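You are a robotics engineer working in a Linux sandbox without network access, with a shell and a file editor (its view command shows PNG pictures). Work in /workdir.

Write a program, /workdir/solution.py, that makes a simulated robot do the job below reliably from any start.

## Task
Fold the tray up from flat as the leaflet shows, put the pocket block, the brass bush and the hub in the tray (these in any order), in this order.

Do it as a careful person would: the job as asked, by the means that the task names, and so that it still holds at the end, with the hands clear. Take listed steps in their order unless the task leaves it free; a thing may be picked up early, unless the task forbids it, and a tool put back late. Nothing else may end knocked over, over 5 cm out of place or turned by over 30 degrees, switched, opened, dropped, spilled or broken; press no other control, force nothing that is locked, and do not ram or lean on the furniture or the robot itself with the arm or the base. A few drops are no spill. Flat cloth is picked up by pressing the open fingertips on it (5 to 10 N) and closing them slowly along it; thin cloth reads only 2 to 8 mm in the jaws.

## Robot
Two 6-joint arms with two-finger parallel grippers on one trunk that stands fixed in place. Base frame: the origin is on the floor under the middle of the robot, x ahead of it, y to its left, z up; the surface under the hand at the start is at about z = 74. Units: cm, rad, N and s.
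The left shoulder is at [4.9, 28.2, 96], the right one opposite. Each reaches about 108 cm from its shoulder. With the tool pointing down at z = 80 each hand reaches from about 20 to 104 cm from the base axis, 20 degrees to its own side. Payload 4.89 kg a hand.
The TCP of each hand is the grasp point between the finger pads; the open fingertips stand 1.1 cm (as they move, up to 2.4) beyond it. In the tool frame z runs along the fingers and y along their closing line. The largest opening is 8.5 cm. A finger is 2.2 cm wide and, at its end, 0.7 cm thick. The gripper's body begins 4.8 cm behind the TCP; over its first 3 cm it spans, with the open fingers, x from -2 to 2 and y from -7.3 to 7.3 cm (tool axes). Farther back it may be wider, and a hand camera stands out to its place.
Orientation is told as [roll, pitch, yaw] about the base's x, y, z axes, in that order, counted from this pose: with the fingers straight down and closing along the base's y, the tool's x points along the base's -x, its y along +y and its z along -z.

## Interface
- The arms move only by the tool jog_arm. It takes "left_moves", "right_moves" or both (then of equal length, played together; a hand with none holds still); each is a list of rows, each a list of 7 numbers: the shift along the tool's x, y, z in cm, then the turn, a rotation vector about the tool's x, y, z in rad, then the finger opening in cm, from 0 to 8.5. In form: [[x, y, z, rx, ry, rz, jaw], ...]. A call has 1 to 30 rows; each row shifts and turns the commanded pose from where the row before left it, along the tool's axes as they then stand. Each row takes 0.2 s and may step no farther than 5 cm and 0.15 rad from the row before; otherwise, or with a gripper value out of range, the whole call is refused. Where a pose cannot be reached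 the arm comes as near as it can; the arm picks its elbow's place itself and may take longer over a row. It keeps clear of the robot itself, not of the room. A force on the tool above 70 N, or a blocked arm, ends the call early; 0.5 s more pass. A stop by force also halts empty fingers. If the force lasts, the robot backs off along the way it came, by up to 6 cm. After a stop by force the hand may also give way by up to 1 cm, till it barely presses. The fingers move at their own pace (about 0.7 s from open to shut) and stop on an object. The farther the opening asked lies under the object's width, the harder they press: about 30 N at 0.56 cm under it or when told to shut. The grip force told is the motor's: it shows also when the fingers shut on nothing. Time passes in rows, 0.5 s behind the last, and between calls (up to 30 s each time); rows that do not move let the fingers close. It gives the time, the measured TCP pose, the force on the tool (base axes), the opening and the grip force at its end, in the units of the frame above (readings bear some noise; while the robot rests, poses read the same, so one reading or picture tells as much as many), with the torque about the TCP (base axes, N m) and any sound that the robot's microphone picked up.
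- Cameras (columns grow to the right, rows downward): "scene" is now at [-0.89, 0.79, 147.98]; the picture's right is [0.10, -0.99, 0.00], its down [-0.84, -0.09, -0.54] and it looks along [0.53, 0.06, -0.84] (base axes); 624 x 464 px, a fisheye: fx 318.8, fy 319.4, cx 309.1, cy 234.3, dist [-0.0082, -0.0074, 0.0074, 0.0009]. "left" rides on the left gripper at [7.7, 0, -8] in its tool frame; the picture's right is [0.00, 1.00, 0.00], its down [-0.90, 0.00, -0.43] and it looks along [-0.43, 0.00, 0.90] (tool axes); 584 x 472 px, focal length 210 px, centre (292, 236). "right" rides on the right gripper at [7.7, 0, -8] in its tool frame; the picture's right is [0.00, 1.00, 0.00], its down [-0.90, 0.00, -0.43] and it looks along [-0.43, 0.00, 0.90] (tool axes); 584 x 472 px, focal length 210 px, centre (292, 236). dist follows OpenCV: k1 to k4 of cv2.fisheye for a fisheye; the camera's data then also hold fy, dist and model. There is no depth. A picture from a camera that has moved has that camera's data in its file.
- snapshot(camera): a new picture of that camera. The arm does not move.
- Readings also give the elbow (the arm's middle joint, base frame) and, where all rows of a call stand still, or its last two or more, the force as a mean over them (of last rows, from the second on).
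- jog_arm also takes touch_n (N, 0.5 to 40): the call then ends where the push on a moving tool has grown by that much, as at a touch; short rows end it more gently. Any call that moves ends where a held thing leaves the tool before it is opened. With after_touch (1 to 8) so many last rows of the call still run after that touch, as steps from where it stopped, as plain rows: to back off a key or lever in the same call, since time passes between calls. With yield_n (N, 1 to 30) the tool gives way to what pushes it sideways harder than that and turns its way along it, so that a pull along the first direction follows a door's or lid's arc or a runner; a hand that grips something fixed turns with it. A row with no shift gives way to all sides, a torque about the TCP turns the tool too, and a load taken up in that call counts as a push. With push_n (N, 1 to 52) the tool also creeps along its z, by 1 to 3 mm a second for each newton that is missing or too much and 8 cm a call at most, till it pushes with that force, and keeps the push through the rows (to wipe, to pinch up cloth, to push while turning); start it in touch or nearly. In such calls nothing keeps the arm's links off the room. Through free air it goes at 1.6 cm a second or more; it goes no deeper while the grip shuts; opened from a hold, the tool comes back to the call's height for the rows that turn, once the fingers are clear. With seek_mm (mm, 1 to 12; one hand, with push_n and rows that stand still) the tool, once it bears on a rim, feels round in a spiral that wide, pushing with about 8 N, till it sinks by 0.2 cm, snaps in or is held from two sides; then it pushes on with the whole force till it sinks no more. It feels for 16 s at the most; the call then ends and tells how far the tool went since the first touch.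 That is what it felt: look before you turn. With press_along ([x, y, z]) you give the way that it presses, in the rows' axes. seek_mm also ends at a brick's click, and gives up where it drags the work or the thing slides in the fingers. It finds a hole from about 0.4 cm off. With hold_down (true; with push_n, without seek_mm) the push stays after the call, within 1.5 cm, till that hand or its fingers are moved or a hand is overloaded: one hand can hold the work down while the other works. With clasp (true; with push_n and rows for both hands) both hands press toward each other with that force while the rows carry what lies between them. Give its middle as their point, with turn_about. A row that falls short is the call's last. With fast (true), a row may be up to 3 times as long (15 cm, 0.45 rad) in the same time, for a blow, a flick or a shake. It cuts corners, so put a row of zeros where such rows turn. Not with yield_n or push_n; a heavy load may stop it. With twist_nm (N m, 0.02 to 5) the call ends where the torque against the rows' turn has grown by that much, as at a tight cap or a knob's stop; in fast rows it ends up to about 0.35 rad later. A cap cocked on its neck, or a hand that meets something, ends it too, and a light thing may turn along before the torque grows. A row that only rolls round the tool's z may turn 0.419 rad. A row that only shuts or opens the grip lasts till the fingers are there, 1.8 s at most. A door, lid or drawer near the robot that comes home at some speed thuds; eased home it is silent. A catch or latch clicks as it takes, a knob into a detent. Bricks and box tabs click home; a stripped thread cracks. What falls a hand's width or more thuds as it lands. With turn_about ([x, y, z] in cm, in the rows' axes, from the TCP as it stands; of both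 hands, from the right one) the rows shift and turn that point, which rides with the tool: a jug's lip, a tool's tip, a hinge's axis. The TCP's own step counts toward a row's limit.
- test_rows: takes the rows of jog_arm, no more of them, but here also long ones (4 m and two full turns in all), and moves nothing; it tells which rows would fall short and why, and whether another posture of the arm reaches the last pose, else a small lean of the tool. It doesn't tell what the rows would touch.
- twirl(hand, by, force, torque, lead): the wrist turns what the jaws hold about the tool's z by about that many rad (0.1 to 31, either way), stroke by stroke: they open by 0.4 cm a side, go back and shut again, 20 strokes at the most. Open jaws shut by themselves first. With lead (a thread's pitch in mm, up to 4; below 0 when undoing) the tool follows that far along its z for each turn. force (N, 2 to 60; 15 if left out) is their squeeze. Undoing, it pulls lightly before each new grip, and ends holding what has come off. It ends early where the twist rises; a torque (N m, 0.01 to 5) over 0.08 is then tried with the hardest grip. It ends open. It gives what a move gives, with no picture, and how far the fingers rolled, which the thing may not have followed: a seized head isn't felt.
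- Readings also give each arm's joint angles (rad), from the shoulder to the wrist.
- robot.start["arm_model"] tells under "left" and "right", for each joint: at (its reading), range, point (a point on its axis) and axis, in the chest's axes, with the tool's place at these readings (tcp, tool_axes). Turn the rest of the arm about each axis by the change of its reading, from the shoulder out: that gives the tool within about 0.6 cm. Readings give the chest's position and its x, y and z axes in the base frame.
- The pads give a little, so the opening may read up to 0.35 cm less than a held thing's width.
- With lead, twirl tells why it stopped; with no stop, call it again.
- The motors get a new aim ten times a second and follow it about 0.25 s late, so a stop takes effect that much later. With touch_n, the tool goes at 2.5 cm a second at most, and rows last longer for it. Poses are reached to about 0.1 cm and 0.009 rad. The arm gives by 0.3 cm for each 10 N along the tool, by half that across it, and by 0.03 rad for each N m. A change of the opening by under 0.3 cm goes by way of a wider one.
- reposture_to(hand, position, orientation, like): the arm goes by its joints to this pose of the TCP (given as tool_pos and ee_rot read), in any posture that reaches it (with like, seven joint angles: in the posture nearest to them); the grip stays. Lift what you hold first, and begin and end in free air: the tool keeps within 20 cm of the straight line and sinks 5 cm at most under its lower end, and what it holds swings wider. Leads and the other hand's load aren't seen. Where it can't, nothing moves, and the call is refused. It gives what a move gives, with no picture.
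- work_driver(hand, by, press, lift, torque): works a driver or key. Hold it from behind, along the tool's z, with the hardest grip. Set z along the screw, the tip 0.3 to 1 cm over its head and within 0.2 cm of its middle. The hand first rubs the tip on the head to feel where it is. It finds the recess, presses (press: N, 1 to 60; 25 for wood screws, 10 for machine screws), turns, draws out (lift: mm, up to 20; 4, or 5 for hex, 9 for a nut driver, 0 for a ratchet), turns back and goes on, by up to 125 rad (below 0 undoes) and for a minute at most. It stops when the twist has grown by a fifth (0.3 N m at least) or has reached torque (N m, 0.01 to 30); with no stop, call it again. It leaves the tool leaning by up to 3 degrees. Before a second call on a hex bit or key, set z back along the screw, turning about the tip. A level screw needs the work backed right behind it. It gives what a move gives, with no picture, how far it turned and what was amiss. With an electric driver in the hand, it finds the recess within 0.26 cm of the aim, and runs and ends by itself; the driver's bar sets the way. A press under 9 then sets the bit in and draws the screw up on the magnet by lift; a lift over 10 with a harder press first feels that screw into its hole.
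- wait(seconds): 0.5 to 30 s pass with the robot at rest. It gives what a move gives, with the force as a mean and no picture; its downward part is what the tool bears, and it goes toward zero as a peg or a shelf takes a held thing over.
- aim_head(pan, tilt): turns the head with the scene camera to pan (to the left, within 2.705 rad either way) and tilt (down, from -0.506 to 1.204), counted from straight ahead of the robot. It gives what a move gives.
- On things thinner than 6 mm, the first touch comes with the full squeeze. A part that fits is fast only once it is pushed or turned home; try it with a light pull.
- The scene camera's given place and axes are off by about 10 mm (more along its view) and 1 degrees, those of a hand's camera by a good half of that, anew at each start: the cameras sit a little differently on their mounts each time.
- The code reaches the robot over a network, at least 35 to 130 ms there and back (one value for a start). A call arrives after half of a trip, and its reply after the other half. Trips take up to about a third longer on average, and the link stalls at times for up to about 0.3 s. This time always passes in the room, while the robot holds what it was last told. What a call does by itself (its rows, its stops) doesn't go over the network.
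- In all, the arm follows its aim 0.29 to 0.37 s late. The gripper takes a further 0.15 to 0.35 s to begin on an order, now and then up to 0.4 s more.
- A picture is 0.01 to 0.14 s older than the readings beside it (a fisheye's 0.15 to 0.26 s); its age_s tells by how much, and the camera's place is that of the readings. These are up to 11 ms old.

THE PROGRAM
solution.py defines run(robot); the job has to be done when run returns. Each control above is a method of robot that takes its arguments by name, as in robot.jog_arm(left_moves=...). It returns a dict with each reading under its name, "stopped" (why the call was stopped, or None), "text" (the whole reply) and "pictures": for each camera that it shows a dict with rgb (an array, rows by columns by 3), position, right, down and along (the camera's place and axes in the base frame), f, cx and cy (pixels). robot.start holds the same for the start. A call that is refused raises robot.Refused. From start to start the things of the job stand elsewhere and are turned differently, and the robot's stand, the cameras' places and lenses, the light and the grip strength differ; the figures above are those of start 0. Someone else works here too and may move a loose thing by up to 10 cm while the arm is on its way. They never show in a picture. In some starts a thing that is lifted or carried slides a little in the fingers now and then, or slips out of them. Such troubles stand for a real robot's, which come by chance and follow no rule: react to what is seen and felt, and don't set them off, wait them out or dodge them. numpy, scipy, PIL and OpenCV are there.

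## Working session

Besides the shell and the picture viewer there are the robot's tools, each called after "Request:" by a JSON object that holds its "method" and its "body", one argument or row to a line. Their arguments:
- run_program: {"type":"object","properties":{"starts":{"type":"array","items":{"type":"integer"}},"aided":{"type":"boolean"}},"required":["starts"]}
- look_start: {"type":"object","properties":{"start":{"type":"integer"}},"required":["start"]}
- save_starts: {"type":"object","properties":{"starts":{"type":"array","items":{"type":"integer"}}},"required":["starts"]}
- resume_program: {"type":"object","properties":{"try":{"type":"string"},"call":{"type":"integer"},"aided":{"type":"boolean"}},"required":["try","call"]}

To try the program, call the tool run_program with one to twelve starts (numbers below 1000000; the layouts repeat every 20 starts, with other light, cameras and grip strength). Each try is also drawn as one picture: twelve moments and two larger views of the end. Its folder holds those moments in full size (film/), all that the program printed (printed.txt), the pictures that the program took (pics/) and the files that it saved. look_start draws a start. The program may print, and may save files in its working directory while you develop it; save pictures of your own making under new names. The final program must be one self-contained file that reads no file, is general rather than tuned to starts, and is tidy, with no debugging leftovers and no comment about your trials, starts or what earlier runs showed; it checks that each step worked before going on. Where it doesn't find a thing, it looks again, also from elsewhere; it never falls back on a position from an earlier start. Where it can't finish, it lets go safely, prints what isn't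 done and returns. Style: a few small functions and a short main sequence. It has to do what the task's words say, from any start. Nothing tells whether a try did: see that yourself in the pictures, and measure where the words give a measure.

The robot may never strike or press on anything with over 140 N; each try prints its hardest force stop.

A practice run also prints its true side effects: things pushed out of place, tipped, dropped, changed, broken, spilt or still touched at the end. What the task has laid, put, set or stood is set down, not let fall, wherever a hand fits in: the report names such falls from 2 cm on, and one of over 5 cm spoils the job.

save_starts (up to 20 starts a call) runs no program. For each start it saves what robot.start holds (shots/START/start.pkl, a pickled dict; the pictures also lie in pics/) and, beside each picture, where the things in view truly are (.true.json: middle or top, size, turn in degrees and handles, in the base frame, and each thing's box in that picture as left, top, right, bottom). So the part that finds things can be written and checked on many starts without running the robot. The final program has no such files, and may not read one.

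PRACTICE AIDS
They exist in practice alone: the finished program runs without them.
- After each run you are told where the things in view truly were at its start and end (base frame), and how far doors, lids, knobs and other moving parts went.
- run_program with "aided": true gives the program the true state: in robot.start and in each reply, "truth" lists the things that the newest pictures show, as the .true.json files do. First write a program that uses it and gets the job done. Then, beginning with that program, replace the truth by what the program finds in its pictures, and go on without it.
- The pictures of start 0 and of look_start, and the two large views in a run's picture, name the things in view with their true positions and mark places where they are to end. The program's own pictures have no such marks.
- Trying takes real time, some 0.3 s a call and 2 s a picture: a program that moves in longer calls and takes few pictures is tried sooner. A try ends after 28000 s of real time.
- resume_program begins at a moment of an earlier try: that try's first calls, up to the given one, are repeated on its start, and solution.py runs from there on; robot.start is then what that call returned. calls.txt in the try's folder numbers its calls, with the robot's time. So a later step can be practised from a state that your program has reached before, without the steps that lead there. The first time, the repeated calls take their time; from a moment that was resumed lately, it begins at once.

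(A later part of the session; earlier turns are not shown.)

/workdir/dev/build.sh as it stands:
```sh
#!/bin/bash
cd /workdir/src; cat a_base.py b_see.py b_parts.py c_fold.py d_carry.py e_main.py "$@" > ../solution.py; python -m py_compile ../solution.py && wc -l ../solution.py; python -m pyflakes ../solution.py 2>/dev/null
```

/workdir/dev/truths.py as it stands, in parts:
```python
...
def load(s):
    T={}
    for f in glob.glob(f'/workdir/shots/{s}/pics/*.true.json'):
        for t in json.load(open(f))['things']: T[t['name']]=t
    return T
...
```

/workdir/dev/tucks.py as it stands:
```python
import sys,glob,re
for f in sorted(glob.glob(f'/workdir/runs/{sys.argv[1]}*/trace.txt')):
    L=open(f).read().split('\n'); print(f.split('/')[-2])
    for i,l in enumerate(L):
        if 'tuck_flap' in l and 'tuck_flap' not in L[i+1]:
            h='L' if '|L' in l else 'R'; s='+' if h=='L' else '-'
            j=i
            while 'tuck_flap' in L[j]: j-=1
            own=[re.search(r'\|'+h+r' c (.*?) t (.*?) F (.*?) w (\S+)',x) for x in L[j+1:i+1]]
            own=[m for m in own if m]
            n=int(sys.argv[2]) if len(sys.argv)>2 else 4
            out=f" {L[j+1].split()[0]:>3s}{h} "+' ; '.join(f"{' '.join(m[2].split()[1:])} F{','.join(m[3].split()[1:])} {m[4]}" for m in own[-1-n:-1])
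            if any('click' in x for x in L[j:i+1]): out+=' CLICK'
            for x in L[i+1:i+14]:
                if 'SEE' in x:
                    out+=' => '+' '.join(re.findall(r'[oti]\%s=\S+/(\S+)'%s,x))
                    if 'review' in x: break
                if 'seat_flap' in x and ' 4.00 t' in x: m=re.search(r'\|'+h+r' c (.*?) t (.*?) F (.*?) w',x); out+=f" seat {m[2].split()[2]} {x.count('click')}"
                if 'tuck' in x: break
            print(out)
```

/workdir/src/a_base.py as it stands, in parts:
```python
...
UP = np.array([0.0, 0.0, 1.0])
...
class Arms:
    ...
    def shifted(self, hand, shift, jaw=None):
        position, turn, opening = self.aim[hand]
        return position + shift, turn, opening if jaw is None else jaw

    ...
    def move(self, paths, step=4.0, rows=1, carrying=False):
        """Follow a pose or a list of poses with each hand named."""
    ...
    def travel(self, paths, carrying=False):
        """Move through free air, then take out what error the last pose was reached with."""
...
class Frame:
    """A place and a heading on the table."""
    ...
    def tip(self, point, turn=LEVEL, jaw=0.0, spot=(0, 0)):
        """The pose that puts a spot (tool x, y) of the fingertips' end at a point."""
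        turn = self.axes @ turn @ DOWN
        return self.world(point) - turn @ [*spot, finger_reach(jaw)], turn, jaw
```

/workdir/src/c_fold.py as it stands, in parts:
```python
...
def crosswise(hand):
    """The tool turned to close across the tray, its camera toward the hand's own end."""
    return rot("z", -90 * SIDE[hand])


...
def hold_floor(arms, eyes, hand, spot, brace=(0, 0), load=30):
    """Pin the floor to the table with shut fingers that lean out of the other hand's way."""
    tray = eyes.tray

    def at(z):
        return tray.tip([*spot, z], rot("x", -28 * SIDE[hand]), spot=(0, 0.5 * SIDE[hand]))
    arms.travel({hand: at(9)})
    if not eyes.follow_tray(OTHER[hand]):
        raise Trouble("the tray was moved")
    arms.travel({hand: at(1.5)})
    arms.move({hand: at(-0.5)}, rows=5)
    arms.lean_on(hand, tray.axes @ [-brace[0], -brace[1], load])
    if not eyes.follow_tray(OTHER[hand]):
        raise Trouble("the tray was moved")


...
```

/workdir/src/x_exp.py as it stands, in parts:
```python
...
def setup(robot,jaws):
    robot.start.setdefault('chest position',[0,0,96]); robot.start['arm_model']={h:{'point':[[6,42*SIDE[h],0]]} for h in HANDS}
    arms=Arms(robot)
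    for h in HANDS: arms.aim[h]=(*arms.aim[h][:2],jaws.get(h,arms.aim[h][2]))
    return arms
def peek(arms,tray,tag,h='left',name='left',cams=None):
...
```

```bash
cd /workdir && for s in 12 13; do echo == $s; awk '$1>=128 && $1<=203' runs/032_start$s/trace.txt | grep -E "SEE|hold_ears|seat|CLICK|click|^(15[6-9]|160|19[0-6]) " | sed -e 's/lock_end.//' -e 's/follow_tray//' | cut -c1-210; done; echo == 7; awk '$1>=247 && $1<=275' runs/032_start7/trace.txt | sed -e 's/lock_end.//' -e 's/follow_tray//' | cut -c1-210
```

```text
== 12
128 SEE hold_ears/ q 0.96 at 51.7 8.3 -38.6 err 0.11 -0.03 w-=77/76 w+=75/74 e++=89/90 e--=89/89 e+-=88/91 o+=49/50 i+=23/22
129 290s hold_ears |R c 0.00 -10.70 6.19 t -0.08 -10.73 6.19 F -1 -0 -0 w 8.48/0  
130 295s hold_ears |R c 0.00 -10.70 4.33 t 0.03 -10.66 4.69 F 0 -2 11 w 5.71/2  
131 299s hold_ears |R c 0.00 -10.70 4.51 t 0.09 -10.72 4.74 F -1 -0 6 w 6.54/1  
132 SEE hold_ears/ q 0.63 at 51.7 8.3 -38.5 err 0.11 -0.04 w-=79/91 w+=91/90 e++=89/90 e--=89/88 e+-=88/91 o+=49/50 i+=23/22
134 SEE hold_ears/ q 0.96 at 51.7 8.2 -38.5 err 0.09 -0.06 w-=92/91 w+=92/90 e++=89/90 e--=89/88 e+-=88/91 o+=48/50 i+=23/22
144 SEE  q 0.98 at 51.6 8.2 -38.6 err 0.13 -0.01 w-=92/92 w+=92/91 e++=89/90 e--=89/88 e+-=88/91 o+=53/51 t+=52/42 i+=62/22
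156 345s tuck_flap |L c 0.00 10.33 0.95 t 0.00 10.23 0.95 F -1 1 -0 w 1.40/0 |R c 0.01 -10.59 4.51 t -0.00 -10.57 4.75 F 0 -0 8 w 6.53/2  
157 347s tuck_flap |L c 0.00 10.58 0.95 t 0.01 10.35 0.96 F 0 -2 0 w 0.95/4 |r c 0.01 -10.59 4.51 t 0.01 -10.53 4.75 F 0 0 8 w 6.53/2  
158 349s tuck_flap |L c 0.00 10.58 0.95 t 0.01 10.39 0.96 F 1 -2 -1 w 0.93/45 |r c 0.01 -10.59 4.51 t 0.03 -10.51 4.73 F -0 1 8 w 6.53/2  
159 350s tuck_flap |L c 0.00 10.58 0.95 t 0.02 10.41 0.96 F 0 -4 1 w 0.93/8 |r c 0.01 -10.59 4.51 t 0.03 -10.51 4.73 F -0 0 7 w 6.53/2  
160 353s tuck_flap |L c 0.00 10.58 0.05 t 0.07 10.43 0.51 F 0 -4 11 w 0.93/10 |r c 0.01 -10.59 4.51 t 0.02 -10.52 4.73 F 0 1 7 w 6.53/1  
164 SEE  q 0.99 at 51.6 8.1 -38.7 err 0.05 0.04 w-=93/92 w+=93/92 e++=89/90 e--=89/90 e+-=88/95 o+=90/90 t+=90/70 i+=90/109
165 363s seat_flap |L c 0.00 10.30 6.20 t -0.04 10.46 6.11 F 0 -1 0 w 0.01/37 |r c -0.01 -10.56 4.51 t 0.01 -10.50 4.72 F 1 -0 8 w 6.53/1  
166 366s seat_flap |L c 0.00 10.30 4.00 t -0.01 10.41 5.52 F -12 -1 36 w 0.01/35 |r c -0.01 -10.56 4.51 t -0.02 -10.51 4.73 F 1 2 6 w 6.53/1  
167 368s seat_flap |L c 0.00 10.30 9.00 t -0.15 10.40 8.99 F -1 -1 0 w 0.01/36 |r c -0.01 -10.56 4.51 t 0.01 -10.51 4.72 F 0 -0 8 w 6.53/2  
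172 SEE review/ q 1.00 at 51.7 8.1 -38.8 err 0.06 0.04 w+=93/92 e-+=87/90 e++=89/90 e--=89/89 e+-=88/91 o+=90/90 t+=90/72 i+=90/107
174 SEE raise_end/ q 1.00 at 51.7 8.1 -38.8 err 0.06 0.05 w+=93/92 e-+=87/90 e++=89/90 e--=89/89 e+-=88/91 o+=90/90 t+=90/72 i+=90/107
175 383s hold_ears |R c 0.00 -10.70 9.00 t 0.04 -10.78 9.09 F -0 -1 1 w 8.51/0  
176 SEE hold_ears/ q 1.00 at 51.7 8.1 -38.8 err 0.06 0.05 w-=93/92 w+=93/92 e++=89/90 e--=89/89 e+-=88/91 o+=90/90 t+=90/72 i+=90/107
177 385s hold_ears |R c -0.00 -10.70 6.20 t 0.09 -10.73 6.13 F -0 -0 0 w 8.51/0  
178 391s hold_ears |R c -0.00 -10.70 4.35 t -0.06 -10.53 4.73 F -0 1 8 w 5.82/1  
179 394s hold_ears |R c -0.00 -10.70 4.51 t -0.06 -10.57 4.79 F -1 -0 7 w 6.55/1  
180 SEE hold_ears/ q 1.00 at 51.7 8.2 -38.8 err 0.09 0.05 w-=93/92 w+=93/92 e++=89/90 e--=89/90 e+-=89/92 o+=90/90 t+=90/72 i+=90/107
190 411s tuck_flap |L c -0.00 10.32 0.95 t -0.06 10.32 0.84 F -0 -1 -0 w 1.39/0 |r c -0.02 -10.72 4.51 t -0.02 -10.62 4.79 F -1 0 7 w 6.55/2  
191 413s tuck_flap |L c 0.00 10.58 0.95 t -0.04 10.35 0.85 F -0 2 0 w 0.90/4 STOP stopped in row 3 (left hand): the held thing left the tool; the commanded pose is now the measured one 
192 414s tuck_flap |L c 0.00 10.58 0.95 t -0.06 10.36 0.91 F 0 -3 0 w 0.90/4 |R c -0.02 -10.72 4.50 t -0.06 -10.57 4.81 F 2 1 6 w 6.52/2  
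193 416s tuck_flap |L c 0.00 10.58 0.95 t -0.05 10.39 0.87 F -0 -2 0 w 0.90/45 |r c -0.02 -10.72 4.50 t -0.04 -10.62 4.79 F -0 2 8 w 6.52/2  
194 418s tuck_flap |L c 0.00 10.58 0.95 t -0.04 10.41 0.92 F -0 -4 -0 w 0.90/8 |r c -0.02 -10.72 4.50 t -0.04 -10.62 4.79 F 1 1 8 w 6.52/2  
195 420s tuck_flap |L c 0.00 10.58 0.05 t -0.01 10.44 0.52 F -0 -3 10 w 0.90/10 |r c -0.02 -10.72 4.50 t -0.05 -10.64 4.79 F 0 1 7 w 6.52/1  
196 423s tuck_flap |L c 0.00 10.58 9.19 t 0.02 10.53 9.13 F 0 0 -0 w 4.00/0 |r c -0.02 -10.72 4.50 t -0.05 -10.64 4.79 F 0 0 7 w 6.52/1  heard: click, click
199 SEE  q 1.00 at 51.7 8.1 -38.9 err 0.05 -0.01 w-=93/92 w+=92/92 e++=89/90 e--=89/86 e+-=89/89 o+=90/90 t+=90/80 i+=90/99
200 430s seat_flap |L c -0.00 10.30 6.20 t 0.12 10.31 6.15 F 1 -0 0 w 0.01/36 |r c -0.07 -10.72 4.50 t -0.10 -10.64 4.79 F 1 0 7 w 6.52/1  
201 434s seat_flap |L c -0.00 10.30 4.00 t -0.04 10.28 5.35 F -7 -5 32 w 0.01/35 |r c -0.07 -10.72 4.50 t -0.11 -10.66 4.79 F 1 0 7 w 6.52/2  
202 435s seat_flap |L c -0.00 10.30 9.00 t -0.07 10.27 9.01 F -0 -1 0 w 0.01/36 |r c -0.07 -10.72 4.50 t -0.09 -10.64 4.78 F 0 -0 7 w 6.52/2  
== 13
128 SEE hold_ears/ q 0.95 at 63.9 -27.4 -26.5 err 0.06 0.01 w-=78/77 w+=74/74 e++=89/90 e--=88/89 e+-=88/90 o+=45/46 i+=26/24
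129 293s hold_ears |R c -0.00 -10.70 6.20 t -0.08 -10.69 6.25 F 1 -0 -0 w 8.51/0  
130 303s hold_ears |R c -0.00 -10.70 4.38 t 0.03 -10.69 4.71 F -1 -1 9 w 5.94/2  
131 307s hold_ears |R c -0.00 -10.70 4.53 t 0.10 -10.69 4.67 F -0 -1 6 w 6.60/1  
132 SEE hold_ears/ q 0.64 at 63.9 -27.4 -26.4 err 0.06 -0.01 w-=79/92 w+=91/90 e++=89/90 e--=88/90 e+-=88/90 o+=44/46 i+=26/24
134 SEE hold_ears/ q 0.94 at 63.8 -27.4 -26.5 err 0.03 0.02 w-=93/92 w+=90/90 e++=89/90 e--=88/90 e+-=88/90 o+=44/46 i+=26/24
144 SEE  q 0.96 at 63.8 -27.4 -26.6 err 0.04 0.02 w-=93/92 w+=90/90 e++=89/90 e--=88/90 e+-=88/90 o+=52/52 t+=55/38 i+=64/24
156 355s tuck_flap |L c -0.00 10.32 0.95 t 0.01 10.17 0.91 F 0 -2 -1 w 1.57/6 |r c 0.04 -10.70 4.53 t 0.04 -10.64 4.66 F -1 0 7 w 6.64/2  
157 356s tuck_flap |L c -0.00 10.58 0.95 t 0.04 10.45 0.92 F 1 -3 0 w 0.92/2 |r c 0.04 -10.70 4.53 t 0.05 -10.65 4.65 F -0 0 7 w 6.64/1  
158 358s tuck_flap |L c -0.00 10.58 0.95 t 0.02 10.49 0.89 F -1 -1 -0 w 0.92/26 |r c 0.04 -10.70 4.53 t 0.05 -10.64 4.65 F 1 1 6 w 6.64/2  
159 360s tuck_flap |L c -0.00 10.58 0.95 t 0.01 10.48 0.90 F 1 -1 1 w 0.92/4 |r c 0.04 -10.70 4.53 t 0.05 -10.64 4.65 F -0 1 7 w 6.64/2  
160 361s tuck_flap |L c -0.00 10.58 0.05 t 0.09 10.49 0.48 F -1 -1 7 w 0.92/5 |r c 0.04 -10.70 4.53 t 0.03 -10.64 4.66 F -0 1 7 w 6.64/1  
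164 SEE  q 0.96 at 63.8 -27.3 -26.5 err -0.09 0.07 w-=94/92 w+=91/91 e++=89/90 e--=88/89 e+-=88/89 o+=90/90 t+=90/71 i+=90/108
165 371s seat_flap |L c -0.00 10.30 6.20 t 0.08 10.33 6.16 F -0 -1 0 w 0.00/20 |r c 0.07 -10.74 4.53 t 0.06 -10.69 4.65 F -1 1 7 w 6.64/2  
166 375s seat_flap |L c -0.00 10.30 4.00 t 0.04 10.28 5.51 F -9 4 27 w 0.00/17 |r c 0.07 -10.74 4.52 t 0.03 -10.70 4.65 F -0 1 6 w 6.59/1  
167 377s seat_flap |L c -0.00 10.30 9.00 t 0.03 10.22 8.96 F -0 -0 0 w 0.00/20 |r c 0.07 -10.74 4.53 t 0.07 -10.70 4.65 F -1 -1 7 w 6.62/2  
172 SEE review/ q 1.00 at 63.8 -27.3 -26.5 err -0.12 0.06 w+=91/92 e-+=87/90 e++=89/90 e--=88/88 e+-=88/89 o+=90/90 t+=90/72 i+=90/106
174 SEE raise_end/ q 0.98 at 63.8 -27.4 -26.5 err -0.09 0.05 w+=91/92 e-+=87/90 e++=89/90 e--=88/88 e+-=88/89 o+=90/90 t+=90/72 i+=90/106
175 392s hold_ears |R c -0.00 -10.70 9.00 t -0.04 -10.71 9.02 F 0 0 -1 w 8.55/0  
176 SEE hold_ears/ q 1.00 at 63.8 -27.4 -26.5 err -0.09 0.04 w-=94/92 w+=91/92 e++=89/90 e--=88/88 e+-=88/89 o+=90/90 t+=90/72 i+=90/106
177 393s hold_ears |R c -0.00 -10.70 6.20 t 0.06 -10.66 6.21 F 0 -0 -0 w 8.55/0  
178 399s hold_ears |R c -0.00 -10.70 4.36 t -0.04 -10.63 4.79 F -4 -0 11 w 5.85/4  
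179 402s hold_ears |R c -0.00 -10.70 4.53 t -0.01 -10.68 4.82 F -2 0 9 w 6.61/3  
180 SEE hold_ears/ q 1.00 at 64.4 -27.6 -25.8 err 0.00 0.04 w-=93/92 w+=91/91 e++=89/90 e--=88/88 e+-=89/89 o+=90/90 t+=90/72 i+=90/106
190 420s tuck_flap |L c -0.00 10.33 0.95 t 0.01 10.23 1.00 F 0 0 1 w 1.38/0 |r c -0.77 -10.78 4.53 t -0.77 -10.76 4.81 F -1 -1 10 w 6.61/3  
191 422s tuck_flap |L c 0.00 10.58 0.95 t 0.01 10.44 1.02 F -1 -2 1 w 0.94/2 |r c -0.77 -10.78 4.53 t -0.77 -10.76 4.82 F -0 1 9 w 6.61/3  
192 424s tuck_flap |L c 0.00 10.58 0.95 t -0.01 10.45 1.02 F 0 0 -0 w 0.94/27 |r c -0.77 -10.78 4.53 t -0.76 -10.75 4.82 F -1 -1 9 w 6.61/3  
193 426s tuck_flap |L c 0.00 10.58 0.95 t 0.06 10.44 1.03 F -0 -1 1 w 0.94/4 |r c -0.77 -10.78 4.53 t -0.76 -10.75 4.82 F -1 0 8 w 6.61/2  
194 427s tuck_flap |L c 0.00 10.58 0.05 t 0.09 10.45 0.61 F -0 -2 8 w 0.94/5 |r c -0.77 -10.78 4.53 t -0.77 -10.73 4.82 F -1 1 9 w 6.61/3  heard: click, click
195 431s tuck_flap |L c 0.00 10.58 9.20 t 0.06 10.57 9.22 F -0 1 1 w 4.05/0 |r c -0.77 -10.78 4.53 t -0.77 -10.73 4.81 F -2 -0 9 w 6.61/3  
196 432s withdraw/rise |L c 0.00 10.58 11.98 t 0.02 10.48 11.93 F -1 -1 0 w 4.05/0 |r c -0.77 -10.78 4.53 t -0.77 -10.73 4.81 F -1 1 9 w 6.61/3  
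198 SEE  q 0.99 at 64.4 -27.6 -25.9 err -0.07 0.01 w-=93/92 w+=91/91 e++=89/90 e--=88/88 e+-=89/89 o+=90/90 t+=90/80 i+=90/99
199 438s seat_flap |L c 0.00 10.30 6.20 t -0.00 10.32 6.07 F 1 -0 0 w 0.00/19 |r c -0.78 -10.76 4.53 t -0.77 -10.72 4.81 F -1 -0 9 w 6.61/3  
200 441s seat_flap |L c 0.00 10.30 4.00 t 0.06 10.18 5.36 F -6 1 22 w 0.00/17 |r c -0.78 -10.76 4.53 t -0.82 -10.72 4.81 F -1 0 7 w 6.61/3  
201 442s seat_flap |L c 0.00 10.30 9.00 t -0.05 10.25 9.12 F -0 0 0 w 0.00/19 |r c -0.78 -10.76 4.53 t -0.80 -10.73 4.81 F -2 0 9 w 6.61/3  
== 7
247 SEE raise_end/ q 1.00 at 43.1 0.2 -21.8 err -0.22 0.03 w+=89/90 e-+=86/90 e++=89/90 e--=88/86 e+-=88/89 o+=90/90 t+=90/73 i+=90/106
248 522s hold_ears |R c 0.00 -10.70 9.00 t 0.01 -10.69 9.03 F -0 0 1 w 8.52/0  
249 SEE hold_ears/ q 0.99 at 43.1 0.2 -21.8 err -0.22 0.02 w-=95/92 w+=89/90 e++=89/90 e--=88/86 e+-=88/89 o+=90/90 t+=90/73 i+=90/106
250 523s hold_ears |R c 0.00 -10.70 6.20 t -0.03 -10.77 6.14 F 0 0 0 w 8.52/0  
251 529s hold_ears |R c 0.00 -10.70 4.35 t -0.09 -10.64 4.78 F 1 0 2 w 5.79/0 STOP stopped in row 15 (right hand): the held thing left the tool; the commanded pose is now the measured one 
252 530s hold_ears |L c 3.07 12.08 15.05 t 3.04 12.03 14.96 F 1 -0 1 w 0.00/19 |R c 0.00 -10.70 4.37 t -0.08 -10.61 4.78 F -3 -0 13 w 5.90/3  
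253 532s hold_ears |R c 0.00 -10.70 4.52 t -0.05 -10.62 4.77 F -1 -2 11 w 6.59/3  
254 SEE hold_ears/ q 1.00 at 43.2 0.2 -21.5 err -0.25 0.09 w-=95/92 w+=90/91 e++=89/90 e--=88/87 e+-=88/90 o+=90/90 t+=90/73 i+=90/106
255 534s tuck_flap |L c -0.00 16.10 11.00 t 0.08 15.88 11.10 F 0 1 -0 w 6.51/0 |r c -0.22 -10.73 4.52 t -0.27 -10.64 4.76 F -1 -2 12 w 6.59/3  
256 537s tuck_flap |L c -0.00 10.67 4.38 t -0.09 10.87 4.35 F 0 0 -0 w 6.51/0 |r c -0.22 -10.73 4.52 t -0.27 -10.63 4.76 F -2 -0 12 w 6.59/3  
257 539s tuck_flap |L c -0.00 9.04 4.18 t -0.07 9.27 4.06 F 1 -0 -0 w 4.08/0 |r c -0.22 -10.73 4.52 t -0.27 -10.62 4.76 F -1 -1 11 w 6.59/3  
258 541s tuck_flap |L c -0.00 9.20 3.50 t -0.12 9.34 3.45 F -0 -0 0 w 3.61/0 |r c -0.22 -10.73 4.52 t -0.27 -10.62 4.76 F -2 -1 10 w 6.59/3  
259 542s tuck_flap |L c 0.00 9.45 2.80 t -0.11 9.58 2.75 F -0 -1 -0 w 3.09/0 |r c -0.22 -10.73 4.52 t -0.27 -10.62 4.76 F -1 -2 11 w 6.59/3  
260 544s tuck_flap |L c 0.00 9.47 1.70 t -0.15 9.66 1.57 F 1 -0 -0 w 3.09/0 |r c -0.22 -10.73 4.52 t -0.27 -10.61 4.76 F -2 -2 11 w 6.59/3  
261 545s tuck_flap |L c 0.00 9.47 0.70 t -0.10 9.68 0.59 F -0 0 -1 w 3.09/0 |r c -0.22 -10.73 4.52 t -0.27 -10.61 4.76 F -1 -1 11 w 6.59/2  
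262 547s tuck_flap |L c -0.00 9.77 0.80 t -0.15 9.98 0.67 F -0 -0 -0 w 2.51/0 |r c -0.22 -10.73 4.52 t -0.27 -10.61 4.76 F -2 -1 10 w 6.59/3  
263 548s tuck_flap |L c 0.00 10.07 0.90 t -0.16 10.27 0.84 F -1 -0 0 w 1.89/0 |r c -0.22 -10.73 4.52 t -0.27 -10.61 4.76 F -1 -2 10 w 6.59/4  
264 550s tuck_flap |L c 0.00 10.33 0.95 t -0.06 10.43 0.86 F -0 0 0 w 1.39/0 |r c -0.22 -10.73 4.52 t -0.27 -10.61 4.76 F -2 -1 11 w 6.59/3  
265 551s tuck_flap |L c -0.00 10.57 0.95 t -0.08 10.58 0.86 F -0 -6 2 w 0.93/4 |r c -0.22 -10.73 4.53 t -0.27 -10.58 4.78 F -1 1 10 w 6.63/3  
266 553s tuck_flap |L c -0.00 10.57 0.95 t -0.08 10.62 0.86 F -0 -3 0 w 0.93/26 |r c -0.22 -10.73 4.53 t -0.25 -10.56 4.78 F -2 2 10 w 6.63/4  
267 555s tuck_flap |L c -0.00 10.57 0.95 t -0.12 10.63 0.87 F 0 -3 0 w 0.96/5 |r c -0.22 -10.73 4.53 t -0.25 -10.56 4.78 F -1 1 10 w 6.63/4  
268 557s tuck_flap |L c -0.00 10.57 0.05 t -0.03 10.66 0.32 F 1 -3 8 w 0.96/4 |r c -0.22 -10.73 4.53 t -0.25 -10.56 4.78 F -0 2 10 w 6.63/3  
269 560s tuck_flap |L c -0.00 10.57 9.19 t -0.10 10.64 9.06 F 0 0 -0 w 4.02/0 |r c -0.22 -10.73 4.53 t -0.26 -10.57 4.78 F -0 0 10 w 6.63/3  
270 561s withdraw/rise |L c -0.00 10.57 12.13 t -0.03 10.74 12.04 F -0 -0 1 w 4.02/0 |r c -0.22 -10.73 4.53 t -0.25 -10.57 4.78 F -1 1 10 w 6.63/3  
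271 563s withdraw |L c 3.00 12.00 15.00 t 3.01 12.12 14.86 F 0 0 0 w 0.03/20 |r c -0.22 -10.73 4.53 t -0.25 -10.57 4.78 F -1 0 11 w 6.63/3  
272 SEE  q 1.00 at 43.3 0.3 -21.4 err -0.24 0.11 w-=96/92 w+=89/92 e++=89/90 e--=88/87 e+-=88/89 o+=90/90 t+=90/77 i+=90/102
273 567s seat_flap |L c -0.00 10.30 6.20 t -0.12 10.37 6.23 F 1 1 0 w 0.03/20 |r c -0.22 -10.85 4.53 t -0.24 -10.69 4.77 F -1 1 9 w 6.63/4  
274 570s seat_flap |L c -0.00 10.30 4.00 t 0.03 10.20 5.32 F -11 -2 36 w 0.03/17 |r c -0.22 -10.85 4.53 t -0.26 -10.70 4.78 F 0 1 8 w 6.63/3  heard: click, click
275 572s seat_flap |L c -0.00 10.30 9.00 t -0.08 10.41 9.01 F 0 -1 1 w 0.03/20 |r c -0.22 -10.85 4.53 t -0.25 -10.70 4.77 F -1 -0 11 w 6.63/3  
```

```bash
cd /workdir && cat > src/x1.py <<'EOF'
def run(robot):
    arms=setup(robot,{'left':3.05,'right':6.5}); tray=Frame([42.3,0.5,74],-23.0); hand='left'; s=1
    def at(u, z, jaw): return tray.tip([0, s * (10.85 + u), z], jaw=jaw, spot=(0, -s * jaw / 2))
    def top(z,x=0): return tray.tip([x, 10.3, z], crosswise(hand))
    for u, z in ((-2.3, 0.8), (-1.7, 0.9), (-1.2, 0.95), (-0.7,0.95)):
        arms.move({hand: at(u, z, 0.15 - u)}, rows=3)
    arms.move({hand: arms.shifted(hand, 0, 0.0)}, rows=4); peek(arms,tray,'shut')
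    arms.move({hand: arms.shifted(hand, 0.9*UP, 0.0)}, rows=4); peek(arms,tray,'lift')
    arms.move({hand: arms.shifted(hand, -0.9*UP, 0.0)}, rows=4)
    arms.move({hand: arms.shifted(hand, 0, 1.4)}, rows=4); peek(arms,tray,'1.4')
    arms.move({hand: arms.shifted(hand, 1.6*UP, 1.4)}, rows=4); peek(arms,tray,'up')
    arms.move({hand: arms.shifted(hand, 0, 0.5)}, rows=5); peek(arms,tray,'0.5')
    for k in range(6):
        arms.move({hand: arms.shifted(hand, -0.35*UP)}, rows=3); peek(arms,tray,f'down{k}')
    arms.move({hand: [arms.shifted(hand, 0.4*UP,1.3),arms.shifted(hand, 0.9*UP,4),arms.shifted(hand, 9*UP,4)]}, rows=4); peek(arms,tray,'out')
    arms.travel({hand:[top(9),top(6.2)]})
    for z in (5.2,4.6,4.0):
        arms.move({hand:top(z)},rows=3); peek(arms,tray,f'z{z}')
    arms.move({hand:top(9)},rows=3); peek(arms,tray,'off')
EOF
dev/build.sh x_exp.py x1.py
```

```text
1167 ../solution.py
```

Request:
{"method": "resume_program", "body": {
  "try": "032_start7",
  "call": 153,
  "aided": true
}}

```text
start 7: the program ran to its end; ended at 385 s after 38 calls; force stops 0; side effects: despatch right front ear is still touched; despatch right back ear is still touched; picture: runs/038_start7/film.png
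truly, at the start (base frame, cm): tray middle [42.3, 0.5, 74.1], turned -112.0 degrees; pocket block middle [49.9, 28.8, 75.1], turned -177.0 degrees; tray inside top [42.7, 0.4, 74.3], turned -112.0 degrees; brass bush middle [47.1, -43.9, 75.6], turned 144.0 degrees; hub middle [59.5, -35.1, 75.3], turned 20.0 degrees; tray leaflet middle [68.3, -5.1, 87.3], turned -100.0 degrees; tray left back ear middle [55.3, 9.5, 74.1], turned to 0.0 degrees (shut 90.0, open 0.0); tray left outer wall middle [47.4, 12.9, 74.1], turned to 0.0 degrees (shut 90.0, open 0.0); tray left wall top middle [48.5, 15.6, 74.1], turned to 0.0 degrees (shut 90.0, open 0.0); tray back wall middle [50.4, -2.8, 74.1], turned to 0.0 degrees (shut 90.0, open 0.0); tray left inner wall middle [49.6, 18.2, 74.1], turned to 0.0 degrees (shut 90.0, open 0.0); tray left front ear middle [39.4, 16.0, 74.1], turned to 0.0 degrees (shut 90.0, open 0.0); tray front wall middle [34.3, 3.8, 74.1], turned to 0.0 degrees (shut 90.0, open 0.0); tray right back ear middle [45.3, -14.9, 74.1], turned to 0.0 degrees (shut 90.0, open 0.0); tray right outer wall middle [37.3, -11.9, 74.1], turned to 0.0 degrees (shut 90.0, open 0.0); tray right inner wall middle [35.1, -17.2, 74.1], turned to 0.0 degrees (shut 90.0, open 0.0)
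truly, at the end (base frame, cm): tray middle [42.4, 0.6, 74.2], turned -114.0 degrees; pocket block middle [49.9, 28.8, 75.1], turned -177.0 degrees; tray inside top [42.8, 0.4, 74.3], turned -114.0 degrees; brass bush middle [47.1, -43.9, 75.6], turned 144.0 degrees; tray right back ear middle [41.3, -10.5, 76.5], turned to 87.9 degrees (shut 90.0, open 0.0); tray right front ear middle [35.0, -7.9, 76.5], turned to 85.3 degrees (shut 90.0, open 0.0); tray left wall top middle [46.7, 10.2, 79.4], turned to 70.1 degrees (shut 90.0, open 0.0); tray right outer wall middle [37.1, -11.7, 74.2], turned to 1.1 degrees (shut 90.0, open 0.0); tray right wall top middle [35.9, -14.3, 74.2], turned to -0.0 degrees (shut 90.0, open 0.0); tray left inner wall middle [46.4, 9.8, 77.0], turned to 105.4 degrees (shut 90.0, open 0.0); tray left outer wall middle [46.8, 10.5, 76.7], turned to 89.5 degrees (shut 90.0, open 0.0); tray left back ear middle [49.7, 8.9, 76.5], turned to 89.6 degrees (shut 90.0, open 0.0); tray right inner wall middle [34.8, -16.9, 74.3], turned to -0.0 degrees (shut 90.0, open 0.0); tray back wall middle [48.0, -1.8, 76.7], turned to 91.8 degrees (shut 90.0, open 0.0); tray front wall middle [36.9, 3.0, 76.7], turned to 91.8 degrees (shut 90.0, open 0.0); tray leaflet middle [68.3, -5.1, 87.3], turned -100.0 degrees
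truly, parts that move: tray left back ear turns from 90 (shut) to 0 (open) degrees: 0 at the start, 0 to 89.6 on the way, 89.6 at the end; tray left outer wall turns from 90 (shut) to 0 (open) degrees: 0 at the start, 0 to 90 on the way, 89.5 at the end; tray left wall top turns from 90 (shut) to 0 (open) degrees: 0 at the start, 0 to 98 on the way, 70.1 at the end; tray back wall turns from 90 (shut) to 0 (open) degrees: 0 at the start, 0 to 91.8 on the way, 91.8 at the end; tray left inner wall turns from 90 (shut) to 0 (open) degrees: 0 at the start, 0 to 111 on the way, 105.4 at the end; tray left front ear turns from 90 (shut) to 0 (open) degrees: 0 at the start, 0 to 89.6 on the way, 89.6 at the end; tray front wall turns from 90 (shut) to 0 (open) degrees: 0 at the start, 0 to 91.8 on the way, 91.8 at the end; tray right back ear turns from 90 (shut) to 0 (open) degrees: 0 at the start, 0 to 90.9 on the way, 87.9 at the end
shut    90.0 69.8 110.2 u -0.610 | 91.7 91.7 89.6 89.6 | tip -0.12 10.61 0.95 F -1 -1 -1 w 0.95/14 clicks 0
lift    90.0 69.0 111.0 u -0.607 | 91.7 91.7 - - | tip -0.10 10.64 1.75 F -0 -2 -6 w 1.02/26 clicks 0
1.4     89.6 69.9 106.2 u -0.956 | 91.7 91.8 - - | tip -0.03 10.59 0.95 F -1 0 0 w 1.46/0 clicks 0
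up      89.6 69.9 105.8 u -0.991 | 91.7 91.8 - - | tip -0.07 10.60 2.56 F -0 0 -0 w 1.46/0 clicks 0
0.5     90.0 69.6 110.2 u -0.627 | 91.7 91.7 89.6 89.6 | tip -0.09 10.66 2.54 F -1 2 -0 w 0.99/11 clicks 0
down0   90.0 69.8 110.3 u -0.601 | 91.7 91.7 89.6 89.6 | tip -0.07 10.66 2.25 F -2 4 -0 w 0.94/10 clicks 0
down1   90.0 69.8 110.3 u -0.601 | 91.7 91.7 89.6 89.6 | tip 0.00 10.66 2.04 F -3 4 6 w 0.94/10 clicks 0
down2   90.0 69.8 110.3 u -0.601 | 91.7 91.7 89.6 89.6 | tip 0.02 10.66 2.03 F -4 1 12 w 0.94/10 clicks 0
down3   90.0 69.9 110.2 u -0.602 | 91.7 91.7 89.6 89.6 | tip 0.09 10.67 1.73 F -1 2 14 w 0.94/10 clicks 0
down4   90.0 70.0 110.0 u -0.611 | 91.7 91.7 89.6 89.6 | tip 0.12 10.64 1.29 F -1 2 15 w 0.94/12 clicks 0
down5   90.0 70.1 110.0 u -0.602 | 91.7 91.7 89.6 89.6 | tip 0.15 10.66 1.03 F 1 3 15 w 0.94/11 clicks 0
out     89.6 69.9 106.0 u -0.973 | 91.8 91.8 - 89.6 | tip 0.02 10.60 9.53 F -0 1 -0 w 4.00/0 clicks 0
z5.2    89.6 70.4 105.2 u -1.002 | 91.8 91.8 89.6 89.6 | tip -0.01 10.29 5.59 F -4 2 11 w 0.01/17 clicks 0
z4.6    89.6 70.8 104.8 u -1.003 | 91.8 91.8 89.6 89.6 | tip -0.00 10.29 5.56 F -7 1 26 w 0.01/17 clicks 0
z4.0    89.5 71.2 104.4 u -1.005 | 91.7 91.8 89.6 89.6 | tip 0.01 10.29 5.54 F -11 3 40 w 0.01/17 clicks 0
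off     89.5 70.1 105.4 u -1.009 | 91.8 91.8 - 89.6 | tip -0.16 10.30 8.90 F -1 0 -1 w 0.01/21 clicks 0
```

```bash
cd /workdir && python dev/tucks.py 029 3 | cut -c1-220; python dev/tucks.py 028 3 | cut -c1-220; ls runs/029_start7; grep -n "tuck\|seat" runs/029_start7/printed.txt | head -40 | cut -c1-220; python - <<'EOF'
import pickle
for s in (12,13,7):
    L=pickle.load(open(f'runs/032_start{s}/log.pkl','rb'))
    last=None
    for e in L:
        T=e['truth']
        def g(k): return T['tray '+k]['now'] if 'tray '+k in T else None
        row=[g(k) for k in ('front wall','back wall','left front ear','left back ear','left outer wall','left wall top','left inner wall','right front ear','right back ear','right outer wall','right wall top','right inner wall')]
        if e['n']>140 and row!=last and ((row[5] or 0)>60 or (row[10] or 0)>60): print(s,e['n'],row)
        last=row
EOF
```

```text
029_start10
029_start12
029_start13
029_start14
029_start7
029_start8
calls.txt
film
film.png
log.pkl
pics
printed.txt
solution.py
trace.txt
12 164 [91.7, 91.7, None, 89.6, 89.8, 70.1, 108.7, 90.5, 94.7, 0.9, -0.0, -0.0]
12 172 [None, 91.7, 89.6, 89.6, 89.7, 71.6, 107.2, 88.9, 90.9, 0.9, -0.0, -0.0]
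12 176 [91.7, 91.7, None, 89.6, 89.7, 71.6, 107.2, 88.9, 90.9, 0.9, -0.0, -0.0]
12 180 [91.7, 91.7, None, 89.6, 89.7, 71.6, 107.2, 89.6, 92.0, 0.8, -0.0, -0.0]
12 199 [91.5, 91.5, None, 89.6, 89.5, 80.2, 98.9, 86.2, 88.7, 0.7, -0.0, -0.0]
12 207 [None, 91.5, 89.5, 89.5, 89.5, 91.4, 87.8, 85.9, 88.4, 0.7, -0.0, -0.0]
12 210 [91.5, 91.5, 89.5, 89.5, 89.5, 91.4, 87.8, 85.9, 88.4, 0.7, -0.0, None]
12 215 [91.5, 91.5, 89.6, 89.6, 89.5, 95.1, 85.3, 85.9, 88.4, 0.7, -0.0, None]
12 229 [None, 91.4, 89.5, 89.5, 89.5, 94.0, 85.2, 88.9, 89.1, 43.8, 1.4, 27.0]
12 231 [91.0, 91.4, 89.5, 89.5, 89.5, 94.0, 85.2, None, 89.1, 43.8, 1.4, 27.0]
12 236 [91.0, 91.4, 89.5, 89.5, 89.5, 95.2, 84.9, 88.9, 89.1, None, 1.4, 27.0]
12 246 [90.9, 91.3, 89.5, 89.5, 89.5, 95.2, 84.6, 88.9, 90.1, None, 54.3, 27.3]
12 266 [90.9, 91.2, 89.5, 89.5, 89.5, 95.3, 83.9, None, 89.6, 89.5, 80.5, 98.5]
12 274 [None, 91.2, 89.5, 89.5, 89.5, 95.1, 84.1, 89.5, 89.5, 89.5, 92.8, 86.4]
12 277 [90.8, 91.2, 89.5, 89.5, 89.5, 95.1, 84.1, None, 89.5, 89.5, 92.8, 86.4]
12 279 [90.8, None, 89.5, 89.5, 89.5, 95.1, 84.1, 89.5, 89.5, 89.5, 92.8, 86.4]
12 281 [90.8, 91.2, 89.5, 89.5, 89.5, 95.1, 84.1, None, 89.5, 89.5, 92.8, 86.4]
12 289 [90.8, None, 89.5, 89.5, 89.5, 95.1, 84.1, 89.5, 89.5, 89.5, 92.8, 86.4]
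12 291 [90.8, 91.2, 89.5, 89.5, 89.5, 95.1, 84.1, None, 89.5, 89.5, 92.8, 86.4]
12 298 [90.8, 91.2, 89.5, None, 89.5, 95.1, 84.1, None, None, 89.5, 92.8, 86.4]
13 164 [91.7, 91.4, None, 89.6, 89.8, 70.9, 107.9, 88.6, 88.9, 1.0, -0.0, -0.0]
13 172 [None, 91.5, 89.6, 89.6, 89.7, 72.3, 106.5, 88.3, 88.8, 1.0, -0.0, -0.0]
13 176 [91.7, 91.5, None, 89.6, 89.7, 72.3, 106.5, 88.3, 88.8, 1.0, -0.0, -0.0]
13 180 [91.7, 90.8, None, 89.6, 89.7, 72.3, 106.5, 88.1, 88.8, 0.8, -0.0, -0.0]
13 198 [91.5, 90.6, None, 89.5, 89.5, 80.2, 98.9, 88.4, 89.2, 0.7, -0.0, -0.0]
13 206 [None, 90.6, 89.5, 89.5, 89.4, 87.8, 91.4, 88.1, 89.1, 0.7, -0.0, -0.0]
13 209 [91.5, 90.6, 89.5, 89.5, 89.4, 87.8, 91.4, 88.1, 89.1, 0.7, -0.0, None]
13 214 [91.5, 90.6, 89.7, 89.7, 90.3, 94.7, 85.8, 88.1, 89.1, 0.7, -0.0, None]
13 228 [None, 90.5, 89.6, 89.5, 89.5, 93.6, 85.6, 89.0, 89.1, 41.1, 6.8, 27.5]
13 230 [91.4, 90.5, 89.6, 89.5, 89.5, 93.6, 85.6, None, 89.1, 41.1, 6.8, 27.5]
13 235 [91.4, 90.5, 89.8, 89.8, 90.3, 94.6, 85.5, 88.9, 89.1, None, 6.8, 27.4]
13 245 [91.3, 90.4, 89.7, 89.8, 90.2, 94.6, 85.5, 89.4, 89.6, None, 55.9, 27.3]
13 264 [91.3, 90.3, 89.5, 89.5, 89.5, 95.2, 84.0, None, 89.5, 89.6, 79.1, 100.0]
13 272 [None, 90.3, 89.5, 89.5, 89.5, 95.1, 84.0, 89.5, 89.5, 89.4, 91.3, 87.9]
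13 275 [None, 90.3, 89.5, None, 89.5, 95.1, 84.0, 89.5, 89.5, 89.4, 91.3, 87.9]
13 281 [91.2, 90.3, 89.5, 89.5, 89.5, 95.1, 84.0, None, None, 89.4, 91.3, 87.9]
7 164 [90.2, 91.7, None, 89.6, 89.8, 69.7, 108.4, 90.3, 92.1, 1.0, -0.0, -0.0]
7 172 [None, 91.6, 89.6, 89.6, 89.7, 70.0, 107.0, 89.1, 89.5, 1.0, -0.0, -0.0]
7 176 [90.1, 91.6, None, 89.6, 89.7, 70.0, 107.0, 89.1, 89.5, 1.0, -0.0, -0.0]
7 181 [91.7, 91.2, None, 89.6, 89.6, 70.1, 106.3, 89.3, 89.5, 0.8, -0.0, -0.0]
7 200 [91.7, 91.3, None, 89.6, 89.8, 69.6, 108.6, 89.3, 88.6, 0.7, -0.0, -0.0]
7 209 [None, 91.5, 89.6, 89.6, 89.7, 70.0, 107.2, 88.8, 88.3, 0.7, -0.0, -0.0]
7 213 [91.6, 91.5, None, 89.6, 89.7, 70.0, 107.2, 88.8, 88.3, 0.7, -0.0, -0.0]
7 218 [91.7, 90.8, None, 89.6, 89.6, 70.0, 106.5, 88.8, 89.1, 0.7, -0.0, -0.0]
7 236 [91.7, 90.6, None, 89.6, 89.8, 70.8, 108.0, 87.6, 88.8, 0.7, -0.0, -0.0]
7 245 [None, 90.3, 89.6, 89.6, 89.6, 72.7, 106.2, 85.9, 88.7, 0.7, -0.0, -0.0]
7 249 [91.7, 90.3, None, 89.6, 89.6, 72.7, 106.2, 85.9, 88.7, 0.7, -0.0, -0.0]
7 254 [91.7, 91.1, None, 89.6, 89.6, 72.6, 106.2, 87.1, 89.6, 0.7, -0.0, -0.0]
7 272 [91.5, 91.5, None, 89.6, 89.6, 76.7, 102.2, 87.0, 89.0, 0.7, -0.0, -0.0]
7 281 [None, 91.5, 89.5, 89.5, 89.5, 91.8, 87.4, 84.3, 88.5, 0.6, -0.0, -0.0]
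7 284 [91.5, 91.5, 89.5, 89.5, 89.5, 91.8, 87.4, 84.3, 88.5, 0.6, -0.0, None]
7 289 [91.5, 91.5, 89.6, 89.6, 89.9, 95.1, 85.4, 84.3, 88.5, 0.6, -0.0, None]
7 313 [None, 91.4, 89.5, 89.5, 89.5, 94.9, 84.3, 84.3, 88.5, 0.2, -0.1, 0.1]
7 317 [91.4, 91.4, 89.5, 89.5, 89.5, 94.9, 84.3, 84.3, 88.5, 0.2, -0.1, None]
7 322 [91.3, 91.4, 89.6, 89.6, 89.8, 95.2, 84.0, 84.3, 88.5, 0.2, -0.1, None]
7 336 [None, 91.3, 89.5, 89.5, 89.5, 95.1, 84.0, 88.9, 89.1, 43.6, 1.4, 28.4]
7 338 [90.2, 91.3, 89.5, 89.5, 89.5, 95.1, 84.0, None, 89.1, 43.6, 1.4, 28.4]
7 343 [90.2, 91.3, 89.6, 89.6, 89.8, 95.1, 84.0, 88.8, 89.1, None, 1.4, 28.4]
7 353 [90.1, 91.2, 89.5, 89.5, 89.5, 95.2, 84.0, 89.1, 89.4, None, 56.4, 28.7]
7 372 [90.1, 91.1, 89.5, 89.5, 89.5, 95.2, 83.9, 89.5, None, 89.5, 80.6, 98.5]
7 380 [None, 91.1, 89.5, 89.5, 89.5, 95.1, 84.0, 89.5, 89.5, 89.5, 92.3, 86.9]
7 383 [90.0, 91.1, 89.5, 89.5, 89.5, 95.1, 84.0, None, 89.5, 89.5, 92.3, 86.9]
7 391 [90.0, 91.1, 89.5, None, 89.5, 95.1, 84.0, None, None, 89.5, 92.3, 86.9]
7 423 [90.0, 91.1, 89.5, None, 89.5, 95.1, 84.0, 89.5, None, 89.5, 92.3, 86.9]
7 433 [None, 91.1, None, None, 89.5, 95.1, 84.0, 89.5, None, 89.5, 92.3, 86.9]
7 441 [90.0, 91.1, None, None, 89.5, 95.1, 84.0, 89.5, None, 89.5, 92.3, 86.9]
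7 448 [90.0, 91.1, 89.5, None, 89.5, 95.1, 84.0, 89.5, None, 89.5, 92.3, 86.9]
7 451 [90.0, 91.1, None, None, 89.5, 95.1, 84.0, 89.5, None, 89.5, 92.3, 86.9]
7 459 [90.0, 91.1, 89.5, None, 89.5, 95.1, 84.0, 89.5, None, 89.5, 92.3, 86.9]
7 466 [90.0, 91.1, 89.5, None, 89.5, 95.1, 84.1, 89.5, None, 89.5, 92.3, 86.9]
```

```bash
cd /workdir && sed -i "s/ clicks {arms.clicks}\")/ clicks {arms.clicks} oth {tray.local(arms.fingertip(OTHER[h]))[2]:.2f} F {arms.force(OTHER[h])[2]:.1f}\")/" src/x_exp.py && cat > src/x1.py <<'EOF'
def run(robot):
    arms=setup(robot,{'left':3.05,'right':6.5}); tray=Frame([42.3,0.5,74],-23.0); hand='left'; s=1
    def at(u, z, jaw): return tray.tip([0, s * (10.85 + u), z], jaw=jaw, spot=(0, -s * jaw / 2))
    def top(z,x=0): return tray.tip([x, 10.3, z], crosswise(hand))
    peek(arms,tray,'start')
    for k in range(4):
        arms.move({'right': arms.shifted('right', 0.15*UP)}, rows=3); peek(arms,tray,'ease')
    for u, z in ((-2.3, 0.8), (-1.7, 0.9), (-1.2, 0.95), (-0.7,0.95)):
        arms.move({hand: at(u, z, 0.15 - u)}, rows=3); peek(arms,tray,f'u{u}')
    arms.move({hand: arms.shifted(hand, 0, 0.0)}, rows=4); peek(arms,tray,'shut')
    arms.move({hand: arms.shifted(hand, 0, 0.75)}, rows=4); peek(arms,tray,'light')
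    arms.move({hand: arms.shifted(hand, -0.9*UP)}, rows=5); peek(arms,tray,'down')
    arms.move({hand: [arms.shifted(hand, 0.4*UP,1.3),arms.shifted(hand, 0.9*UP,4),arms.shifted(hand, 9*UP,4)]}, rows=4); peek(arms,tray,'out')
    arms.travel({hand:[top(9),top(6.2)]})
    for z in (5.2,4.6,4.0):
        arms.move({hand:top(z)},rows=3); peek(arms,tray,f'z{z}')
    arms.move({hand:top(9)},rows=3); peek(arms,tray,'off')
EOF
dev/build.sh x_exp.py x1.py
```

```text
1165 ../solution.py
```

Request:
{"method": "resume_program", "body": {
  "try": "032_start7",
  "call": 153,
  "aided": true
}}

```text
start 7: the program ran to its end; ended at 370 s after 34 calls; force stops 0; side effects: despatch right front ear is still touched; despatch right back ear is still touched; picture: runs/039_start7/film.png
truly, at the start (base frame, cm): tray middle [42.3, 0.5, 74.1], turned -112.0 degrees; pocket block middle [49.9, 28.8, 75.1], turned -177.0 degrees; tray inside top [42.7, 0.4, 74.3], turned -112.0 degrees; brass bush middle [47.1, -43.9, 75.6], turned 144.0 degrees; hub middle [59.5, -35.1, 75.3], turned 20.0 degrees; tray leaflet middle [68.3, -5.1, 87.3], turned -100.0 degrees; tray left back ear middle [55.3, 9.5, 74.1], turned to 0.0 degrees (shut 90.0, open 0.0); tray left outer wall middle [47.4, 12.9, 74.1], turned to 0.0 degrees (shut 90.0, open 0.0); tray left wall top middle [48.5, 15.6, 74.1], turned to 0.0 degrees (shut 90.0, open 0.0); tray back wall middle [50.4, -2.8, 74.1], turned to 0.0 degrees (shut 90.0, open 0.0); tray left inner wall middle [49.6, 18.2, 74.1], turned to 0.0 degrees (shut 90.0, open 0.0); tray left front ear middle [39.4, 16.0, 74.1], turned to 0.0 degrees (shut 90.0, open 0.0); tray front wall middle [34.3, 3.8, 74.1], turned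 to 0.0 degrees (shut 90.0, open 0.0); tray right back ear middle [45.3, -14.9, 74.1], turned to 0.0 degrees (shut 90.0, open 0.0); tray right outer wall middle [37.3, -11.9, 74.1], turned to 0.0 degrees (shut 90.0, open 0.0); tray right inner wall middle [35.1, -17.2, 74.1], turned to 0.0 degrees (shut 90.0, open 0.0)
truly, at the end (base frame, cm): tray middle [42.4, 0.6, 74.1], turned -113.0 degrees; pocket block middle [49.9, 28.8, 75.1], turned -177.0 degrees; tray inside top [42.8, 0.4, 74.3], turned -113.0 degrees; brass bush middle [47.1, -43.9, 75.6], turned 144.0 degrees; tray right front ear middle [35.0, -7.9, 76.6], turned to 84.4 degrees (shut 90.0, open 0.0); tray right back ear middle [41.3, -10.5, 76.5], turned to 86.7 degrees (shut 90.0, open 0.0); tray left wall top middle [46.6, 10.2, 79.4], turned to 73.0 degrees (shut 90.0, open 0.0); tray right outer wall middle [37.1, -11.7, 74.2], turned to 1.0 degrees (shut 90.0, open 0.0); tray left inner wall middle [46.4, 9.9, 76.9], turned to 105.9 degrees (shut 90.0, open 0.0); tray right wall top middle [36.0, -14.4, 74.2], turned to -0.0 degrees (shut 90.0, open 0.0); tray left outer wall middle [46.7, 10.5, 76.7], turned to 89.6 degrees (shut 90.0, open 0.0); tray left front ear middle [43.4, 11.6, 76.6], turned to 89.5 degrees (shut 90.0, open 0.0); tray left back ear middle [49.7, 8.9, 76.5], turned to 89.6 degrees (shut 90.0, open 0.0); tray right inner wall middle [34.9, -17.0, 74.3], turned to -0.0 degrees (shut 90.0, open 0.0); tray front wall middle [36.7, 3.0, 76.7], turned to 89.3 degrees (shut 90.0, open 0.0); tray back wall middle [48.0, -1.8, 76.7], turned to 91.7 degrees (shut 90.0, open 0.0)
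truly, parts that move: tray left back ear turns from 90 (shut) to 0 (open) degrees: 0 at the start, 0 to 89.6 on the way, 89.6 at the end; tray left outer wall turns from 90 (shut) to 0 (open) degrees: 0 at the start, 0 to 89.9 on the way, 89.6 at the end; tray left wall top turns from 90 (shut) to 0 (open) degrees: 0 at the start, 0 to 98.2 on the way, 73 at the end; tray back wall turns from 90 (shut) to 0 (open) degrees: 0 at the start, 0 to 91.8 on the way, 91.7 at the end; tray left inner wall turns from 90 (shut) to 0 (open) degrees: 0 at the start, 0 to 109.5 on the way, 105.9 at the end; tray left front ear turns from 90 (shut) to 0 (open) degrees: 0 at the start, 0 to 89.6 on the way, 89.5 at the end; tray front wall turns from 90 (shut) to 0 (open) degrees: 0 at the start, 0 to 91.5 on the way, 89.3 at the end; tray right back ear turns from 90 (shut) to 0 (open) degrees: 0 at the start, 0 to 90.9 on the way, 86.7 at the end
start   89.4 98.0 45.7 u -3.653 | 91.5 91.6 - - | tip -0.08 9.36 0.51 F -0 -2 1 w 4.53/0 clicks 0 oth 4.65 F 18.9
ease    89.3 98.0 55.2 u -2.937 | 91.5 91.6 - - | tip -0.10 9.37 0.39 F 1 -2 0 w 3.18/2 clicks 0 oth 4.66 F 15.5
ease    89.2 98.0 55.2 u -2.936 | 91.5 91.6 - - | tip -0.12 9.37 0.38 F -0 -1 -1 w 3.17/2 clicks 0 oth 4.71 F 12.0
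ease    89.1 98.1 55.3 u -2.920 | 89.9 91.6 - - | tip -0.13 9.38 0.38 F -1 -0 -0 w 3.17/2 clicks 0 oth 4.75 F 11.0
ease    89.0 98.2 55.3 u -2.911 | 88.8 91.5 - - | tip -0.13 9.38 0.38 F 1 -0 0 w 3.17/2 clicks 0 oth 4.81 F 8.6
u-2.3   88.8 97.8 61.5 u -2.441 | 88.7 91.5 - - | tip -0.12 9.71 0.76 F 0 -3 -1 w 2.70/6 clicks 0 oth 4.81 F 8.8
u-1.7   88.7 83.5 82.5 u -1.874 | 88.7 91.5 - - | tip -0.05 10.04 0.88 F -0 -3 0 w 2.16/8 clicks 0 oth 4.81 F 9.5
u-1.2   89.1 74.1 97.7 u -1.349 | 88.9 91.5 - - | tip -0.04 10.34 0.96 F 1 1 -1 w 1.61/8 clicks 0 oth 4.80 F 9.5
u-0.7   89.9 70.0 109.4 u -0.664 | 89.1 91.7 89.6 - | tip -0.08 10.60 1.00 F 1 1 -2 w 1.00/4 clicks 0 oth 4.80 F 9.3
shut    89.9 70.5 109.5 u -0.612 | 89.1 91.7 89.6 89.6 | tip -0.10 10.63 0.95 F -0 -2 -3 w 0.96/24 clicks 0 oth 4.81 F 9.2
light   89.9 70.5 108.9 u -0.666 | 89.1 91.7 89.6 89.6 | tip -0.10 10.61 0.99 F -1 0 -2 w 1.03/6 clicks 0 oth 4.81 F 9.2
down    89.9 70.9 109.0 u -0.623 | 89.1 91.7 89.6 89.6 | tip -0.06 10.62 0.30 F -3 4 6 w 0.95/4 clicks 0 oth 4.80 F 9.3
out     89.8 70.9 107.8 u -0.729 | 89.3 91.7 89.6 89.6 | tip -0.03 10.65 9.33 F 0 0 -0 w 4.02/0 clicks 0 oth 4.79 F 7.8
z5.2    89.7 71.5 107.3 u -0.722 | 89.3 91.7 89.6 89.6 | tip -0.05 10.32 5.55 F -4 4 14 w 0.00/17 clicks 0 oth 4.79 F 8.7
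z4.6    89.6 72.8 106.1 u -0.717 | 89.3 91.7 89.5 89.6 | tip -0.05 10.32 5.52 F -7 4 27 w 0.00/17 clicks 0 oth 4.80 F 8.4
z4.0    89.5 73.9 105.0 u -0.721 | 89.3 91.8 89.5 89.5 | tip -0.02 10.32 5.51 F -12 4 46 w 0.00/17 clicks 0 oth 4.78 F 8.1
off     89.6 73.0 105.9 u -0.718 | 89.3 91.7 89.5 89.6 | tip 0.11 10.14 8.83 F 0 0 -0 w 0.00/20 clicks 0 oth 4.77 F 9.3
```

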